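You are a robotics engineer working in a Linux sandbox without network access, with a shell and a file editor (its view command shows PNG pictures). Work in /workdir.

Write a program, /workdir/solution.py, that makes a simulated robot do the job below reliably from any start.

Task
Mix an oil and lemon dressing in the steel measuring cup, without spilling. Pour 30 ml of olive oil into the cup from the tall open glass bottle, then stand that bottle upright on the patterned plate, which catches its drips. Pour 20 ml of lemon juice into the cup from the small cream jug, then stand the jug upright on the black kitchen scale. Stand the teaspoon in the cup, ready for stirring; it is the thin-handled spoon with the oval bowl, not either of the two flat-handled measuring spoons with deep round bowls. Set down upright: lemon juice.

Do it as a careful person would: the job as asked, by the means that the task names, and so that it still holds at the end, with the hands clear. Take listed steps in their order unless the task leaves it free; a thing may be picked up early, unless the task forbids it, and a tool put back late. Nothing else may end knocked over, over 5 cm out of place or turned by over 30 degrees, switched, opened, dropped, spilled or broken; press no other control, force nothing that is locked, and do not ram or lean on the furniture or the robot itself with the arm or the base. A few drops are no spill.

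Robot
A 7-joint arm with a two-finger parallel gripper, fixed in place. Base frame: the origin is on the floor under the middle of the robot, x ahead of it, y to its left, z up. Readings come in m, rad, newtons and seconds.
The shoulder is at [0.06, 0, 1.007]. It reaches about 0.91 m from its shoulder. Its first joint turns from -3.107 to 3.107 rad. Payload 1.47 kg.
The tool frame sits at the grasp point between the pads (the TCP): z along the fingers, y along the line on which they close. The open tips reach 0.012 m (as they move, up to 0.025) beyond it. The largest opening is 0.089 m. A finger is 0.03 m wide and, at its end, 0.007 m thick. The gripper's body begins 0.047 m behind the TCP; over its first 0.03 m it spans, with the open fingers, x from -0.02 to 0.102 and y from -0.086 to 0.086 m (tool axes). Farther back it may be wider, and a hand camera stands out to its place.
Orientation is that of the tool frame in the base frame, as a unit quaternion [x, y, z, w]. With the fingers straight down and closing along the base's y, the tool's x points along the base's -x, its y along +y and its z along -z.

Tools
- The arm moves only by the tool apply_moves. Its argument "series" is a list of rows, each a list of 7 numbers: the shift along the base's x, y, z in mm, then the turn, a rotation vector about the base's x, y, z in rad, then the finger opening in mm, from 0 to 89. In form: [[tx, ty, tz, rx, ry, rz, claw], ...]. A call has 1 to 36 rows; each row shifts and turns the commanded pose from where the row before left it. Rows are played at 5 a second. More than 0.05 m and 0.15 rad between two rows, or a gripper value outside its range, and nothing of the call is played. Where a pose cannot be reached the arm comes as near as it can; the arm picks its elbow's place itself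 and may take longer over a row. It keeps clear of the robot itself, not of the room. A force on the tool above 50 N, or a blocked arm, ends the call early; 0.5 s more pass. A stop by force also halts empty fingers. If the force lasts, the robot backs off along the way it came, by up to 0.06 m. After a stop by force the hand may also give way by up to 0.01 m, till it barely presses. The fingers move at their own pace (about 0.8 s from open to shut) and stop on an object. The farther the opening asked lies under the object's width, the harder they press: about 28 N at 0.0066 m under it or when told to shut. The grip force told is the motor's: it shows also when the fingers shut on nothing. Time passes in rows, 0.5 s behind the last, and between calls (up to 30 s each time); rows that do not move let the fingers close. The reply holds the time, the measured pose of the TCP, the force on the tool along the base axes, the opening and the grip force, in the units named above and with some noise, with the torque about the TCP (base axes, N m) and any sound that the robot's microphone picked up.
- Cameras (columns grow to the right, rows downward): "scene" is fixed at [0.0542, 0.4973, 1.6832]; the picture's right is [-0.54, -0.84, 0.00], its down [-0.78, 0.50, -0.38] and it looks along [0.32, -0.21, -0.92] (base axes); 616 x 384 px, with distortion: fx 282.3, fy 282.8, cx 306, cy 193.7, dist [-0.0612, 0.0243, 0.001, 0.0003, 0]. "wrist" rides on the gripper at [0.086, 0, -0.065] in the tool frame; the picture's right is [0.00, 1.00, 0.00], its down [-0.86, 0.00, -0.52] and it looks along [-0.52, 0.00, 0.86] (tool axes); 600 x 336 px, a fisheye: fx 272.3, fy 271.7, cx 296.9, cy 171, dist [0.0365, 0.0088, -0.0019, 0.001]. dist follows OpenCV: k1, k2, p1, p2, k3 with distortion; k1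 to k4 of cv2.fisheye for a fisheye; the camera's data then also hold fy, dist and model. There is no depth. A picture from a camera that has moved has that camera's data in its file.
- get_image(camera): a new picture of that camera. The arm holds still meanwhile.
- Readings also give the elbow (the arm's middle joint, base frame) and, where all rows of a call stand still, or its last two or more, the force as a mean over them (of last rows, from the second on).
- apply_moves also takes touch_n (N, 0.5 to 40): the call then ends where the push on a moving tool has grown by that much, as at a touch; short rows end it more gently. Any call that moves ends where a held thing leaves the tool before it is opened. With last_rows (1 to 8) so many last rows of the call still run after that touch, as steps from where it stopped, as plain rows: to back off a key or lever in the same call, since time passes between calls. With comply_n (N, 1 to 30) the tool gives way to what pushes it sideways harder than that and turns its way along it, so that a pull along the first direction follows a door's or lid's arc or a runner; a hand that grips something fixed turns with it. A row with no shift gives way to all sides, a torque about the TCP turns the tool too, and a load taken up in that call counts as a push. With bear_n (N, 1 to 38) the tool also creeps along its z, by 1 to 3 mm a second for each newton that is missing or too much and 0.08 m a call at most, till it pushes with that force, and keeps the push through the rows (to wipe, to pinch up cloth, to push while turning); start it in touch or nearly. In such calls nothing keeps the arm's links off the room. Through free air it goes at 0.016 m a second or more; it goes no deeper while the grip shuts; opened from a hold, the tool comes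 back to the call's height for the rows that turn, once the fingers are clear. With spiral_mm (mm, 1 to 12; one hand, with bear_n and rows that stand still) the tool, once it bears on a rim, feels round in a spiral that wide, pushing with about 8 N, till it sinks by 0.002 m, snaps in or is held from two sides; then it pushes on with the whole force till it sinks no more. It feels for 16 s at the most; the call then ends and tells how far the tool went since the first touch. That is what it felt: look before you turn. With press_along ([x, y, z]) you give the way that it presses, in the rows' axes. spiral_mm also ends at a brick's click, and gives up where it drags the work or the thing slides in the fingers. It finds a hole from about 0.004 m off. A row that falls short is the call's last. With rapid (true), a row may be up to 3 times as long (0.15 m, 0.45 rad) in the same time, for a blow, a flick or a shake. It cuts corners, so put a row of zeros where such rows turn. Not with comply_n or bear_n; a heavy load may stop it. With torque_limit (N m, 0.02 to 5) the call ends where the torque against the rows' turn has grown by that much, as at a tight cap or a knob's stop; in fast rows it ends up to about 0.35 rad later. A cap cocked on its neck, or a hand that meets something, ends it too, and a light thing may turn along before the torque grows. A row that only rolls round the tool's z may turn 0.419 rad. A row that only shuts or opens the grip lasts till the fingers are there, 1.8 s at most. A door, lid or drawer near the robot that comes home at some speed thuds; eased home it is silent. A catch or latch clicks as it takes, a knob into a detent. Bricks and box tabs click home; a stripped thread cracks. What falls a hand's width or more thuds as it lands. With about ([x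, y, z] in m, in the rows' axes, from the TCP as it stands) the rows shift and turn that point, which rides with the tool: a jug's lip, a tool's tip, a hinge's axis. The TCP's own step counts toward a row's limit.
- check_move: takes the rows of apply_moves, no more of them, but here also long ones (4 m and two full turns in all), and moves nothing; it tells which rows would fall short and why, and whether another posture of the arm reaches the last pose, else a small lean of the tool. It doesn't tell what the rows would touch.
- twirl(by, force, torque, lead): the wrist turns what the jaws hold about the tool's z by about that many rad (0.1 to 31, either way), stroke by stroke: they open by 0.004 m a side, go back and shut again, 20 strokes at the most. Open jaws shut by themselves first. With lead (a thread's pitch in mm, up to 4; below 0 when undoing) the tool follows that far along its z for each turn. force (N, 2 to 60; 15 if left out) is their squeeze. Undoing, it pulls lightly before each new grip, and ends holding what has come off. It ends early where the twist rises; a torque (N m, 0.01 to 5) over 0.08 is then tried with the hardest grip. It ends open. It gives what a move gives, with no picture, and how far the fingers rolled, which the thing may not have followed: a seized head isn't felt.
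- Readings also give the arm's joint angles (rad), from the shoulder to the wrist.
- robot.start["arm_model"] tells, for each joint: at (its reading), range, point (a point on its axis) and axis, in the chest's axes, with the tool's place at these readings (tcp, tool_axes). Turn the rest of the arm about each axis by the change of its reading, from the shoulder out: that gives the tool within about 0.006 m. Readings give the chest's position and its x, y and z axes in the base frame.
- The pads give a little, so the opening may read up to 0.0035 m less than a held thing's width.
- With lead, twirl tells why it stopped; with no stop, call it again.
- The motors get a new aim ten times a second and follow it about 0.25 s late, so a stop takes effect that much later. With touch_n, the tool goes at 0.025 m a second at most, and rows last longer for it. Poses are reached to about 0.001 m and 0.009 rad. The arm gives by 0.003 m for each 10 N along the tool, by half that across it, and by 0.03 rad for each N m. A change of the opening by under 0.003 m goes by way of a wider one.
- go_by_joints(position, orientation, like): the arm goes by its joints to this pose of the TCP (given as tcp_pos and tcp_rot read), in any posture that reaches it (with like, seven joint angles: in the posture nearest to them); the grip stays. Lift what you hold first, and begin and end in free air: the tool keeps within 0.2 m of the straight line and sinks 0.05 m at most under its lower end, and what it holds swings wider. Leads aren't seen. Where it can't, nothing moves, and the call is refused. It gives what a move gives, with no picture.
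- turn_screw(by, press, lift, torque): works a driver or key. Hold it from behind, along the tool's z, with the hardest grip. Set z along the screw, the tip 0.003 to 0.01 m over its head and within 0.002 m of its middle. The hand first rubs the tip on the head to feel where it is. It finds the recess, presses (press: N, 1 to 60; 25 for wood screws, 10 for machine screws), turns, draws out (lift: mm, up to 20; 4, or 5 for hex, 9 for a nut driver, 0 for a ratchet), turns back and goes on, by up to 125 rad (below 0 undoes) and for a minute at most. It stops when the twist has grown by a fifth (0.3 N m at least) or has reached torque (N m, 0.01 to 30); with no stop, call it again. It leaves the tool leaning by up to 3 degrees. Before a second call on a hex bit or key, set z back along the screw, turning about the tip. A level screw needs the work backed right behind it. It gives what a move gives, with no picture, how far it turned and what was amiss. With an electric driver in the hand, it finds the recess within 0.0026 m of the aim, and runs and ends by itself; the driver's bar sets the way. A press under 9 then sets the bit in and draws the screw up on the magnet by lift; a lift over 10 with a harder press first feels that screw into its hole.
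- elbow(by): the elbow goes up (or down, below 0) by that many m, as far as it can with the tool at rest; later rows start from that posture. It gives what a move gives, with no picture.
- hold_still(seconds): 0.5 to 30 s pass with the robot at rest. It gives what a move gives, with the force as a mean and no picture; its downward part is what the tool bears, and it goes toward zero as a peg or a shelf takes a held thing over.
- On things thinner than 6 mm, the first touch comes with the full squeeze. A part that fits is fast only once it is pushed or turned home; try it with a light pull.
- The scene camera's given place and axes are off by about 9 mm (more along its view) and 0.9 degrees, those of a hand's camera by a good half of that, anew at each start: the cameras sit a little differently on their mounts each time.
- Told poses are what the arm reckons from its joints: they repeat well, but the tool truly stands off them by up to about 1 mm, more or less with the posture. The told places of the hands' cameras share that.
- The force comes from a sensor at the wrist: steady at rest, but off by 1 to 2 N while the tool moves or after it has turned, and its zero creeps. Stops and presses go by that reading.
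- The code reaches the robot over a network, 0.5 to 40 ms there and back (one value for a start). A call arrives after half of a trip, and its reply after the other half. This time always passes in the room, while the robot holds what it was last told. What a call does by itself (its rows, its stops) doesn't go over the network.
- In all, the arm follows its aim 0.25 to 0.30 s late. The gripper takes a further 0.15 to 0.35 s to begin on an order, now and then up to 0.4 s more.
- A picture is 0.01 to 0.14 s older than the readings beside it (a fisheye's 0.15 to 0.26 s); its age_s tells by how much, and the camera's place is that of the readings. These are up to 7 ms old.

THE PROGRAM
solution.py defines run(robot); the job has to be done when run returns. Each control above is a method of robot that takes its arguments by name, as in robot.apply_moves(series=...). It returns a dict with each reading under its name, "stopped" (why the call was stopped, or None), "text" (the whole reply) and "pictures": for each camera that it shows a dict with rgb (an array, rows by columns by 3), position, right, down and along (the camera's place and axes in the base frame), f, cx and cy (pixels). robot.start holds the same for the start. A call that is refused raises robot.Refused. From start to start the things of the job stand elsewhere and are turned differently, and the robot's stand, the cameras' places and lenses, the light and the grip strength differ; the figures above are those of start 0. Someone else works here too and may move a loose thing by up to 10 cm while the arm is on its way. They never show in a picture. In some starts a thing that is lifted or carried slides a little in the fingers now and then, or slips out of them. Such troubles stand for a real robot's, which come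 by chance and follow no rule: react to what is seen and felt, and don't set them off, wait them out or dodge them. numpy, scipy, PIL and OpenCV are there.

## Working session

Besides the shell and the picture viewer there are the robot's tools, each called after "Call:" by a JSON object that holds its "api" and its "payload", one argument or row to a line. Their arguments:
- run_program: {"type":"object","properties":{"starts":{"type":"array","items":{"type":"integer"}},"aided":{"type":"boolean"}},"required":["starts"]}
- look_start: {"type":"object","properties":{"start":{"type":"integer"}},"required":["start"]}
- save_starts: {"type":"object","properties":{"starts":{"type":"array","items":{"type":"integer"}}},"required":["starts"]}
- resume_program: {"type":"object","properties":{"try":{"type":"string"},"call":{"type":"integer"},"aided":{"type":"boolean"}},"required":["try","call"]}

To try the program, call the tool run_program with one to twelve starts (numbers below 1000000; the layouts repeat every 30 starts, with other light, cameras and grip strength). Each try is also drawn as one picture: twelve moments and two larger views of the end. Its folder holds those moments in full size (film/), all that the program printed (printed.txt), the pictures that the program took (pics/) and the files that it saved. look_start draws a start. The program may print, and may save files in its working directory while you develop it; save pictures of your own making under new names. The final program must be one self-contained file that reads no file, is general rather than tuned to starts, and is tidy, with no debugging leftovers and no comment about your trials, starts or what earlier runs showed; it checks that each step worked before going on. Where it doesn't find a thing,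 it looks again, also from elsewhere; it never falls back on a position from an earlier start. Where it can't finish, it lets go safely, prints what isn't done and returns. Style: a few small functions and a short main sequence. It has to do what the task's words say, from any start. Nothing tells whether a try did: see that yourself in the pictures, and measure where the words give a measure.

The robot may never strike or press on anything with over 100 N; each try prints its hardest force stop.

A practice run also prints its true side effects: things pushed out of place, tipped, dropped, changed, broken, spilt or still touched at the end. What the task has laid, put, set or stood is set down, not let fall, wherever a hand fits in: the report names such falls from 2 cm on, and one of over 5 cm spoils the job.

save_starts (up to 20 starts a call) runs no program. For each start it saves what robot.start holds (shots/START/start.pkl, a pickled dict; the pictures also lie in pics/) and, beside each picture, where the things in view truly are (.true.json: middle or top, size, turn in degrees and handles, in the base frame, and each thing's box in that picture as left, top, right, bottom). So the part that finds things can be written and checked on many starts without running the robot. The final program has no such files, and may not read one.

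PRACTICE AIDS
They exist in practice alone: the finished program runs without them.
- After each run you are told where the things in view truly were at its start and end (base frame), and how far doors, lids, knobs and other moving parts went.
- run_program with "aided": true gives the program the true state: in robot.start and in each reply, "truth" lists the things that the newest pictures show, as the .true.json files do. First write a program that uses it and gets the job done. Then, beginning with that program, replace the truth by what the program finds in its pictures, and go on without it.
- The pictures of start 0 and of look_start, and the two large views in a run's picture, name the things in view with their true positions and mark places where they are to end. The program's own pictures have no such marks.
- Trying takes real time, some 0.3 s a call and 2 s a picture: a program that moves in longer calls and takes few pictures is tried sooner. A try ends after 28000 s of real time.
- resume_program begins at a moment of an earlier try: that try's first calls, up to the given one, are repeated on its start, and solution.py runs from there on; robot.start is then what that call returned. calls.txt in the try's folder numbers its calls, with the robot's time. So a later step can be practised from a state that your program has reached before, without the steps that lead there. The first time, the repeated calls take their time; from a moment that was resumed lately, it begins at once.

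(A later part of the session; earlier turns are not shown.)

View /workdir/v/s.png

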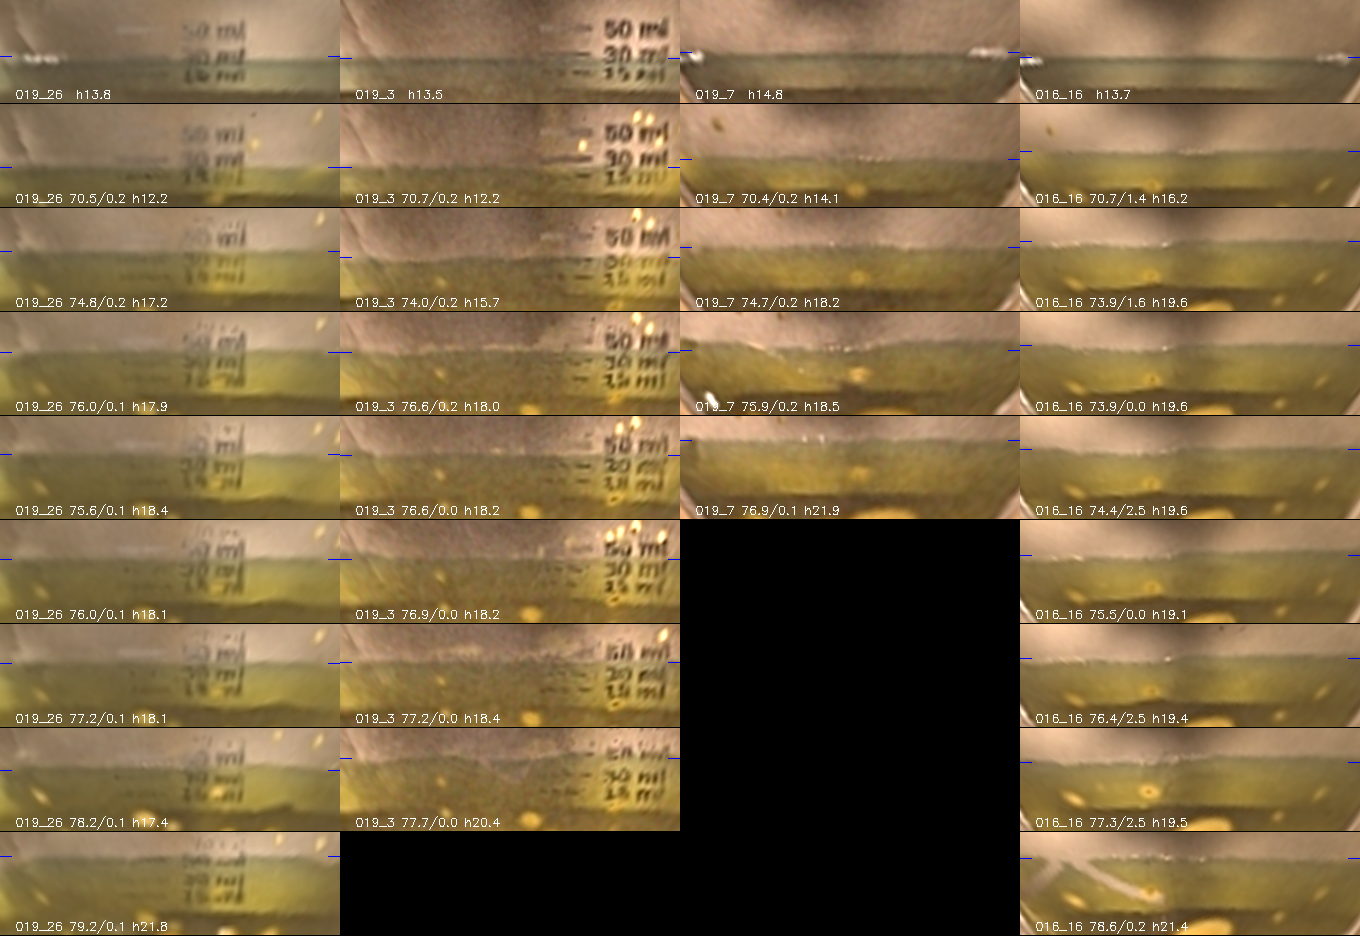

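```bash
cd /workdir && wc -l src/* && cat src/e_liquid.py
```

```text
   88 src/a_geom.py
  177 src/b_see.py
   49 src/b_things.py
  196 src/c_plan.py
   81 src/d_arm.py
  213 src/e_kitchen.py
  104 src/e_liquid.py
  402 src/f_task.py
 1310 total


# ---------------------------------------------------------------- the level in the cup, and how much has been poured

FLOOR, TAPER = 0.0265, 0.2206       # the cup's inner radius at its floor, and how that grows with the height
MENISCUS = 0.00222                  # how far above its depth the oil is seen to end on the wall
HEIGHTS = np.arange(-0.008, 0.034, 0.0001)


def depth(ml):
    return (np.cbrt(FLOOR ** 3 + 3e-6 * TAPER * ml / np.pi) - FLOOR) / TAPER


def read_level(picture, cup):
    """The height on the cup's far wall at which a dark, greenish tint gives way to bright steel, and how much
    more of each colour than of green that tint takes away."""
    angle, height = np.meshgrid(heading(cup - picture.position) + np.linspace(-0.9, 0.9, 60), HEIGHTS)
    radius = FLOOR + TAPER * (height - 0.0015)
    pixel = picture.pixel(cup + np.dstack([radius * np.cos(angle), radius * np.sin(angle), height]))
    wall = np.dstack([picture.sample(picture.colour[..., k], pixel) for k in range(3)])
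    green = ndimage.gaussian_filter1d(wall @ (-1, 2, -1), 10, axis=0)
    fading = np.pad(np.median(green[:-40] - green[40:], 1), 20)
    brightening = np.median(ndimage.gaussian_filter1d(wall.mean(2), 4, axis=0, order=1), 1)
    line = max(30, (np.maximum(brightening, 0) * np.maximum(fading, 0) ** 2).argmax()) - 10
    line += brightening[line:line + 21].argmax()
    loss = np.median(wall[line + 5:line + 45][-25:].mean(0) - wall[:line - 10][-25:].mean(0), 0)
    return HEIGHTS[line], loss - loss[1]


@dataclass
class Liquid:
    """A liquid, its vessel, and a cloud of guesses at what has been poured.  Tilts are in degrees."""
    vessel: str
    amount: float       # ml to pour
    before: float       # ml that are in the cup by then
    lip: tuple          # in the vessel's frame
    tall: float         # how far the vessel hangs below its lip
    poised: float       # a tilt at which nothing runs
    onset: float        # about where it begins to run, give or take the doubt
    doubt: float
    steepest: float
    drain: float        # ml that are free to run for each degree beyond the onset
    slowness: float     # seconds in which most of them do
    most: float         # ml in one pour
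    absorbs: int        # the colour that it takes away in the cup: 0 for red, 2 for blue
    faint: float        # ml that may not show yet
    jump: float         # how the line on the wall moves as soon as they do

    def __post_init__(self, count=8000):
        self.poured, self.zero, self.onsets = np.zeros(count), np.full(count, MENISCUS), np.full(count, self.onset)
        self.times, self.jumps = self.slowness * RNG.lognormal(0, 0.2, count), self.jump * RNG.normal(1, 0.35, count)
        self.pours, self.plain = 0, 0

    def tipped(self, spot, degrees):
        """The vessel's pose with its lip over the spot, as low as its body allows."""
        height = max(0.02, self.tall * np.cos(degrees * DEG))
        return spot @ shift(0, 0, height) @ turn(Y, degrees * DEG) @ shift(-np.array(self.lip))

    def missing(self):
        return self.amount - self.poured.mean()

    def unsettle(self, part):
        self.onsets = self.onsets + part * self.doubt * RNG.standard_t(4, len(self.onsets))

    def new_view(self):
        """From another place the same level reads a little differently."""
        self.zero = self.zero + RNG.normal(0, 0.001 if self.before else 0.00025, len(self.zero))

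    def gain(self, degrees, seconds):
        """What runs out while the vessel goes to a tilt, stays there so long and comes back."""
        return np.maximum(0, (degrees - self.onsets) * self.drain - self.poured) * (1 - np.exp(-(seconds + 0.45) / self.times))

    def choose(self, options, gains):
        """The first option that may give all that is missing, and likely gives some of it."""
        want, (likely, high) = min(self.missing() + 0.1, self.most), np.percentile(gains, [50, 95], axis=1)
        return options[np.argmax(np.r_[((high > want) & (likely > 0.2 * want))[:-1], True])]

    def stay(self):
        return self.slowness * min(self.missing(), self.most) / 40

    def next_tilt(self):
        degrees = np.arange(self.poised, self.steepest, 0.05)
        return self.choose(degrees, self.gain(degrees[:, None], self.stay()))

    def next_stay(self, degrees):
        seconds = np.linspace(0, 1.7 * self.stay(), 40)
        return self.choose(seconds, self.gain(degrees, seconds[:, None]))

    def add(self, degrees, seconds):
        """Add a pour to the guesses."""
        self.unsettle(0.45)
        self.poured = self.poured + self.gain(degrees, seconds) * RNG.lognormal(0, 0.12, len(self.poured))
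        self.pours += 1

    def compare(self, height, loss):
        """Keep the guesses that agree with a reading of the cup.  An empty cup shows no sharp line."""
        if not self.pours:
            self.plain = loss[self.absorbs]
        shows = loss[self.absorbs] > self.plain + 0.035
        line = self.zero + depth(self.before + self.poured) + self.jumps * (self.poured > 0)
        weight = (1 + ((line - height) / (0.00055 if shows or self.before else 0.004)) ** 2) ** -2.5
        weight *= 0.01 + (self.poured > 0 if shows else np.exp(-self.poured / self.faint))
        kept = RNG.choice(len(weight), len(weight), p=weight / weight.sum())
        vars(self).update({name: rows[kept] for name, rows in vars(self).items() if isinstance(rows, np.ndarray)})
```

```bash
cd /workdir && cat src/f_task.py
```

```text
# ---------------------------------------------------------------- the job

STANDOFF = shift(0, 0, -0.11)
NEAR = dict(bottle=shift(0, 0, -0.055), jug=shift(0, 0, -0.055), spoon=shift(0, 0, -0.03))
OPENINGS = dict(bottle=OPEN, jug=0.086, spoon=0.018)
LEANS = dict(bottle=5 * DEG, jug=20 * DEG, spoon=5 * DEG)   # from so far it rights itself when it is let go
FOOT = 0.029                                                # the radius that either vessel stands on
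STANDS = dict(scale=((0.01, 0, 0.018), (0.025, 0.01, 0)), plate=((0, 0, 0.0065), (0.008, 0.008, 0)))    # place and leeway
SPOON_TIP = shift(-0.0233, 0, -0.009)


def round_the_bottle(count):
    """Ways to hold a thing, as poses of the tool in its frame, and what speaks against each."""
    return shift(0, 0, 0.105) @ pointing(np.pi / 2 * RNG.choice([-1, 1], count), uniform(2, 12, count) * DEG), np.zeros(count)


def through_the_handle(count):
    aside, pitch = uniform(-12, 8, count) * DEG, uniform(8, 26, count) * DEG
    height = 0.059 + 0.048 * np.sin(aside) * np.tan(pitch)      # keeps the finger in the middle of the loop
    return shift(0, 0, height) @ pointing((np.pi / 2 + aside) * RNG.choice([-1, 1], count), pitch), 2 * np.abs(aside) + 1.5 * pitch


def over_the_rim(count):
    aside = uniform(-40, 40, count) * DEG
    return shift(0, 0, 0.07) @ pointing(aside + np.pi * RNG.integers(2, size=count), np.pi / 2), 0.5 * np.abs(aside)


def across_the_spoon(count):
    (along, across), flip = RNG.normal(0, 0.2, (2, count)).clip(-0.4, 0.4), RNG.integers(2, size=count)
    tips = shift(-0.074 + 0.02 * along, 0, 0.0005 + 0.015 * (np.abs(np.sin(along)) + np.abs(np.sin(across))))
    hand = turn(X, across) @ turn(Y, -along) @ pointing(np.pi * flip, np.pi / 2) @ shift(0, 0, -0.025)
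    return tips @ hand, 2.5 * np.abs(along) + 10 * np.abs(across) + 0.5 * flip


GRIPS = dict(bottle=round_the_bottle, jug=through_the_handle, spoon=across_the_spoon)


class Cook(Kitchen):
    """The add_ methods each extend routes by a stage of the job; the others do the job."""

    def approaches(self, name, grips, spin=0.0, count=4000):
        """Routes that begin before a thing, in any posture.  spin: as if it were turned by up to so much."""
        grip, cost = grips(count)
        thing = self.poses[name] @ turn(Z, uniform(-spin, spin, count))
        aside = (SHOULDER - place_of(thing)) * (1, 1, 0) * uniform(0, 0.13 * (name == "spoon"), (count, 1))
        aside[:, 2] = uniform(0, 0.04 * (name == "jug"), count)
        return Routes.anywhere(self.arm.model, shift(aside) @ thing @ grip @ STANDOFF, thing=thing, grip=grip, entry=grip,
                               aside=aside, cost=cost + 3 * norm(aside, axis=1))

    def add_grasp(self, routes, name, lift=0.12):
        others = self.obstacles(name)
        routes.follow("before", [shift(routes.aside) @ routes.thing @ routes.grip @ STANDOFF], self.obstacles())
        goal, close = routes.thing @ routes.grip, dict(least=0.003, opening=OPENINGS[name], touching=self.obstacles())
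        routes.follow("grasp", [goal @ NEAR[name], goal], others[name == "spoon":], **close)
        routes.follow("lift", [shift(lift / 4 * Z) @ routes.pose, shift(lift * Z + routes.aside * (1, 1, 0)) @ routes.pose], others[1:], **close)

    def add_turn(self, routes, goal):
        """Turn the jug where it stands, either way round."""
        count, begin = routes.branch(500), routes.pose @ inv(routes.grip)
        spin = wrapped(heading(goal[:3, 0]) - heading(begin[:, :3, 0]))
        spin -= 2 * np.pi * np.sign(spin) * RNG.integers(2, size=count)
        others = self.obstacles("jug")
        routes.follow("to_rest", [begin @ turn(Z, spin * part) @ routes.grip for part in (0.33, 0.67, 1)], others[1:], BALLS["jug"], least=0.003)
        routes.follow("leave", [goal @ routes.grip, goal @ routes.grip @ STANDOFF], others)

    def add_pour(self, routes, liquid):
        count, name = routes.branch(1500), liquid.vessel
        routes.spot = shift(0, 0, 0.065 + uniform(0, 0.03, count)) @ turn(Z, uniform(-np.pi, np.pi, count))
        routes.cost = routes.cost + 20 * (routes.spot[:, 2, 3] - 0.065)
        routes.spot = shift(place_of(self.poses["cup"])) @ routes.spot
        way = dict(obstacles=self.obstacles(name), load=BALLS[name], opening=WIDTHS[name])
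        routes.carry("to_cup", shift(0, 0, 0.06) @ liquid.tipped(routes.spot, 0) @ shift(-0.3 * liquid.tall, 0, 0), **way)
        angles = np.linspace(0, liquid.poised, 4)[1:]
        routes.follow("poise", [shift(0, 0, 0.02) @ liquid.tipped(routes.spot, angle) @ routes.grip for angle in angles], **way)
        angles = [liquid.onset - 8, liquid.onset, liquid.steepest, liquid.onset, liquid.onset - 8]
        routes.follow("pour", [liquid.tipped(routes.spot, angle) @ routes.grip for angle in angles], **way)
        routes.follow("unpoise", [*routes.poise.swapaxes(0, 1)[::-1], routes.to_cup[:, -1]], **way)

    def add_set_down(self, routes, name, stand):
        """stand: the plate, the scale, or the thing itself for the place where it stood.  A vessel that has
        pivoted in the fingers may be brought down on the far edge of its foot, which keeps the wrist up."""
        count, ahead = routes.branch(1500), turn(Z, heading(routes.grip[:, :3, 2]))
        place, leeway = STANDS.get(stand, ((0, 0, 0), (0, 0, 0)))
        aside = uniform(-1, 1, (count, 3)) * leeway
        place = place_of(self.poses[stand] @ shift(place + aside))
        spin = heading(place - SHOULDER) - heading(ahead[:, :3, 0]) + RNG.normal(0, 1, count) * RNG.choice([0.15, 1.2], count)
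        pivot = (routes.grip - routes.entry)[:, 2, 2].clip(0, 0.75 * LEANS[name])
        edge, lean = ahead @ shift(FOOT, 0, 0), pivot * uniform(-0.5, 1.5, count).clip(0, 1)
        routes.rest, routes.cost = shift(place) @ turn(Z, spin), routes.cost + 15 * norm(aside, axis=1) + 5 * lean
        routes.landing, others = routes.rest @ edge @ turn(Y, lean) @ inv(edge), self.obstacles(name)
        routes.carry("to_rest", shift(0, 0, 0.045) @ routes.landing, others, BALLS[name], opening=WIDTHS[name])
        free = routes.rest @ routes.entry
        routes.follow("leave", [routes.landing @ routes.grip, free, free @ STANDOFF], others[name == "spoon":], least=0.003, opening=OPENINGS[name])

    def add_spoon_in_cup(self, routes):
        count, way = routes.branch(1500), dict(load=BALLS["spoon"], opening=WIDTHS["spoon"])
        floor = shift(place_of(self.poses["cup"])) @ turn(Z, uniform(-np.pi, np.pi, count)) @ shift(0.012, 0, 0.006)
        routes.rest = floor @ turn(Y, 54 * DEG) @ SPOON_TIP
        routes.carry("to_cup", floor @ shift(-0.002, 0, 0.16), self.obstacles(), **way)
        routes.follow("upend", [shift(0, 0, 0.1) @ routes.rest @ routes.grip], self.obstacles(), **way)
        routes.follow("leave", [routes.rest @ routes.grip, routes.rest @ routes.grip @ STANDOFF], self.obstacles(), least=0.002, opening=0.03)

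    @staticmethod
    def plan(begin, *stages):
        """The best route through the stages, out of those that begin() makes."""
        for _ in range(3):
            try:
                routes = begin()
                for stage in stages:
                    stage(routes)
                return routes.best()
            except NoWay:
                pass
        raise NoWay

    def line_up(self, name, aside, stages):
        """Bring the open fingers close to a thing, looking on the way whether it is still there."""
        def from_here():
            routes = self.routes()
            routes.thing, routes.aside = self.poses[name][None], aside
            return routes

        arm = self.arm
        for _ in range(5):
            self.locate(name)
            route = self.plan(from_here, *stages)
            astray = norm(gap(arm.pose, route.before[0, 0])[0])
            arm.go(route.before[0])
            if astray < 0.015:
                arm.opening = OPENINGS[name]
                arm.go(route.grasp[0, :1], 0.06)
                if self.locate(name) < 0.01:
                    return route
                arm.go(route.before[0])
        raise Trouble(f"the {name} does not stay in its place")

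    def take(self, name, *later, grips=None, lift=0.12, worst=-np.inf):
        """Pick a thing up in a way that allows the later stages."""
        arm, stages = self.arm, [lambda routes: self.add_grasp(routes, name, lift), *later]
        route = self.plan(lambda: self.approaches(name, grips or GRIPS[name], np.pi * (name == "bottle")), *stages)
        route.keep(route.score() > worst)
        arm.swing(route.first[0], self.obstacles())
        self.poses[name], self.grip, self.entry = route.thing[0], route.grip[0], route.grip[0]
        route = self.line_up(name, route.aside, stages)
        goal = self.poses[name] @ self.grip
        if name == "spoon":     # the fingertips have to be right on the counter
            arm.go([goal @ shift(0, 0, -0.008)], 0.04)
            arm.glide([goal @ shift(0, 0, 0.004)], 0.006, touch_n=2.5)
            arm.play([shift(0, 0, 0.0005) @ arm.pose])
        else:
            arm.go([goal], 0.025, touch_n=8)
        arm.open_to(0)
        if not self.grips(name):
            raise Trouble(f"the fingers did not close on the {name}")
        self.note_hold(name)
        arm.go(route.lift[0], 0.08)
        self.look()

    def find_again(self, name, radius, *later):
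        """Look at a thing past the held one, from a safe height and if need be from several places."""
        def views():
            return self.viewpoints(name, ring(radius, 30), (28, 80), (0.22, 0.55), 20, 0.085)

        arm = self.arm
        for _ in range(3):
            try:
                way, back = self.plan(views, *later).look[0], []
            except NoWay:
                way = self.plan(views).look[0]
                back = [way[0], arm.pose]
            arm.go(way)
            found = self.find(name, [self.look()])
            if back:
                arm.go(back)
            if found:
                return
        raise Trouble(f"the {name} is not to be seen where it was")

    def turn_jug(self, *later):
        """Turn the jug so that the hand can get at it from the side."""
        goal = self.plan(lambda: self.approaches("jug", through_the_handle, np.pi), lambda routes: self.add_grasp(routes, "jug"), *later).thing[0]
        self.take("jug", lambda routes: self.add_turn(routes, goal), grips=over_the_rim, lift=0.012)
        goal = shift(place_of(self.poses["jug"]) - place_of(goal)) @ goal
        self.arm.go(self.plan(self.routes, lambda routes: self.add_turn(routes, goal)).to_rest[0])
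        self.look()
        if not self.let_down(goal[2, 3]):
            raise Trouble("the jug does not stand")

    def pick_up(self, name, *later):
        """Make sure of a thing and take it.  The jug is turned first if it stands awkwardly."""
        self.confirm(name)
        try:
            self.take(name, *later, worst=-2.2 if name == "jug" else -np.inf)
        except NoWay:
            if name != "jug" or self.held:
                raise
            self.turn_jug(*later)
            self.take(name, *later)

    def pour(self, liquid, stand):
        arm, name = self.arm, liquid.vessel
        stages = lambda routes: self.add_pour(routes, liquid), lambda routes: self.add_set_down(routes, name, stand)
        self.pick_up(name, *stages)
        liquid.unsettle(1)
        for _ in range(4):
            self.need_firm_hold()
            self.find_again("cup", 60, *stages)
            self.need_firm_hold()
            route = self.plan(self.routes, *stages)
            arm.go([*route.to_cup[0], *route.poise[0]])
            try:
                if self.dose(liquid, route.spot[0]):
                    return
            finally:
                arm.go(route.unpoise[0])
        raise Trouble(f"the cup and the {name} do not keep their places")

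    def dose(self, liquid, spot):
        """Pour a little at a time and read the level in between.  Tells whether the amount is in; it gives up
        before that if the cup has moved, or the vessel far in the fingers."""
        arm, poised, grip = self.arm, self.arm.pose, self.grip
        via, view = self.plan(lambda: self.viewpoints("cup", ring(42, 64), (47, 58), (0.11, 0.25), liquid.poised + 4, 0.014)).look[0]
        liquid.new_view()
        while liquid.pours < 20:
            arm.go([via, view])
            reading = self.read_cup()
            arm.go([via, poised])
            if not reading:
                return False
            liquid.compare(*reading)
            if liquid.missing() < 1.2:
                return True
            if norm(gap(grip, self.grip)[0]) > 0.018:
                return False
            self.tip(liquid, shift((place_of(self.poses["cup"]) - place_of(spot)) * (1, 1, 0)) @ spot)
            arm.go([poised])
        raise Trouble(f"too little comes out of the {self.held}")

    def read_cup(self):
        """The level in the cup, if that is still in its place."""
        picture, last = self.look(), self.poses["cup"]
        fits = [CLOSE_UPS["cup"].settle([picture], last, [0.003, 0.003, 0.002, 0, 0, 0.03], rounds=18) for _ in range(3)]
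        cup, match = max(fits, key=lambda fit: fit[1])
        if match < 0.4 or norm(gap(last, cup)[0]) > 0.01:
            return None
        self.poses["cup"] = shift(0, 0, last[2, 3] - cup[2, 3]) @ cup
        return read_level(picture, place_of(cup))

    def tip(self, liquid, spot):
        """One small pour, reckoned by how far the vessel truly leans."""
        arm = self.arm
        for _ in range(3):
            arm.go([liquid.tipped(spot, liquid.next_tilt() - 9) @ self.grip])
            self.look()
            self.need_firm_hold()
            liquid.unsettle(0.7 * np.sqrt(self.slides))
            degrees, self.slides = liquid.next_tilt(), 0
            way = [liquid.tipped(spot, degrees - less) @ self.grip for less in (8, 4, 0)]
            arm.go(way[:-1])
            if not self.has_shifted():
                break
        arm.go(way[-1:], 0.02)
        degrees = np.arccos(self.held_pose()[2, 2]) / DEG
        seconds = 0 if self.has_shifted() else liquid.next_stay(degrees)
        time.sleep(seconds)
        arm.go(way[-2::-1])
        liquid.unsettle(self.has_shifted())
        liquid.add(degrees, seconds)

    def set_down(self, name, stand):
        """Stand a vessel on the plate or the scale, and see from above that it is well on it."""
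        def stage(routes):
            self.add_set_down(routes, name, stand)

        if not self.held:
            self.pick_up(name, stage)
        self.find_again(stand, 85, stage)
        self.put(stand)
        self.confirm(stand)
        if norm(gap(self.poses[stand] @ shift(STANDS[stand][0]), self.poses[name])[0]) > 0.04:
            raise Trouble(f"the {name} is not in the middle of the {stand}")

    def put(self, stand):
        """Put the held thing on a stand, or back where it stood if that is its own name."""
        for _ in range(4):
            route = self.plan(self.routes, lambda routes: self.add_set_down(routes, self.held, stand))
            self.arm.go(route.to_rest[0])
            self.look()
            if self.let_down(route.rest[0, 2, 3]):
                return
        raise Trouble(f"the {self.held} does not stand")

    def let_down(self, level):
        """Lower the held thing until it stands at a level, and let go of it.  Tells whether it came to that."""
        arm, above, touched, leeway = self.arm, self.arm.pose, False, 0
        for _ in range(4):
            pose = self.held_pose()
            lean = norm(pose[:2, 2])
            height = pose[2, 3] - FOOT * lean - level
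            if lean > LEANS[self.held]:
                break
            if touched and height < leeway:
                self.release(shift(*pose[:2, 3], level) @ turn(Z, heading(pose[:3, 0])))
                return True
            touched = arm.glide([shift(0, 0, -height - 0.012) @ arm.pose], 0.012, touch_n=3)
            leeway = 0.012 if pose[2, 3] - self.held_pose()[2, 3] < 0.002 else 0.004        # a jerk can pass for a touch, but hardly twice
            self.look()
        arm.go([above], 0.05)
        return False

    def release(self, rest):
        """Open the fingers, draw them back the way they came and see that the thing stays."""
        arm, name, free = self.arm, self.held, rest @ self.entry
        self.poses[name], self.held = rest, None
        arm.open_to(OPENINGS[name])
        arm.go([free], 0.025)
        arm.go([free @ NEAR[name]], 0.04)
        arm.go([free @ STANDOFF])
        if self.locate(name) > 0.03:
            raise Trouble(f"the {name} did not stay where it was put")

    def stand_spoon(self):
        arm = self.arm
        self.pick_up("spoon", self.add_spoon_in_cup)
        self.find_again("cup", 60, self.add_spoon_in_cup)
        route = self.plan(self.routes, self.add_spoon_in_cup)
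        arm.go([*route.to_cup[0], *route.upend[0]], 0.18)
        arm.go([shift(0, 0, 0.03) @ route.leave[0, 0]], 0.06)
        arm.glide([route.leave[0, 0]], 0.02, touch_n=3)
        self.look()
        self.held = None
        arm.open_to(0.03)
        arm.go([arm.pose @ STANDOFF], 0.08)
        arm.open_to(OPEN)
        if not any(self.spoon_in_cup() for _ in range(3)):
            raise Trouble("the spoon is not to be seen in the cup")

    def spoon_in_cup(self, count=20000):
        """Look whether a handle leans on the rim."""
        picture = self.look_over("cup")
        tips = turn(Z, uniform(-np.pi, np.pi, count)) @ shift(uniform((0, -0.012, 0.002), (0.028, 0.012, 0.012), (count, 3)))
        if not self.find("cup", [picture]):
            return False
        poses = shift(place_of(self.poses["cup"])) @ tips @ turn(Y, uniform(38, 58, count) * DEG) @ SPOON_TIP
        return CLOSE_UPS["spoon"].pick([picture], poses, 0.001, [0.001, 0.001, 0.001, 0, 0.01, 0.01])[1] > 0.4

    def let_go(self):
        """Put back what the hand holds, and draw back from it."""
        arm = self.arm
        if self.held and self.grips(self.held):
            self.put(self.held)
        self.held = None
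        if arm.model.clearance(arm.joints()[None], self.obstacles())[0] < 0.01:
            arm.open_to(max(arm.opening, min(OPEN, arm.width() * 1.5 + 0.01)))
            arm.glide([arm.pose @ STANDOFF], 0.05)
        arm.open_to(OPEN)

    def attempt(self, step, *arguments):
        """Do a step.  Whenever it goes wrong, let go, look over everything anew and begin it again."""
        for tries in range(6):
            try:
                if tries or not self.poses:
                    self.let_go()
                    self.survey()
                step(*arguments)
                return True
            except Trouble as trouble:
                print(f"Trouble: {trouble}.")
        return False

    def finish(self):
        """Leave the hand empty and clear, if need be by lowering what it holds where it is."""
        for _ in range(2):
            try:
                return self.let_go()
            except Trouble:
                if self.held:
                    self.arm.glide([shift(0, 0, COUNTER - self.arm.pose[2, 3]) @ self.arm.pose], 0.025, touch_n=4)
                    self.arm.open_to(OPENINGS[self.held])
                    self.arm.glide([self.arm.pose @ STANDOFF], 0.05)
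                    self.held = None


def run(robot):
    cook = Cook(robot)
    oil = Liquid("bottle", amount=30, before=0, lip=(0.015, 0, 0.268), tall=0.27, poised=62, onset=83.85, doubt=0.25, steepest=89,
                 drain=25, slowness=3.5, most=18, absorbs=0, faint=2, jump=0)
    juice = Liquid("jug", amount=20, before=30, lip=(0.033, 0, 0.1), tall=0.085, poised=45, onset=68.2, doubt=0.9, steepest=82,
                   drain=3.3, slowness=0.5, most=12, absorbs=2, faint=0.7, jump=-0.001)
    steps = [("pour the oil", cook.pour, oil, "plate"),
             ("stand the bottle on the plate", cook.set_down, "bottle", "plate"),
             ("pour the lemon juice", cook.pour, juice, "scale"),
             ("stand the jug on the scale", cook.set_down, "jug", "scale"),
             ("stand the teaspoon in the cup", cook.stand_spoon)]
    while steps and cook.attempt(*steps[0][1:]):
        steps.pop(0)
    cook.finish()
    print(f"Poured about {oil.poured.mean():.0f} ml of oil and {juice.poured.mean():.0f} ml of lemon juice.")
    if steps:
        print("Not done: " + "; ".join(step[0] for step in steps) + ".")
```

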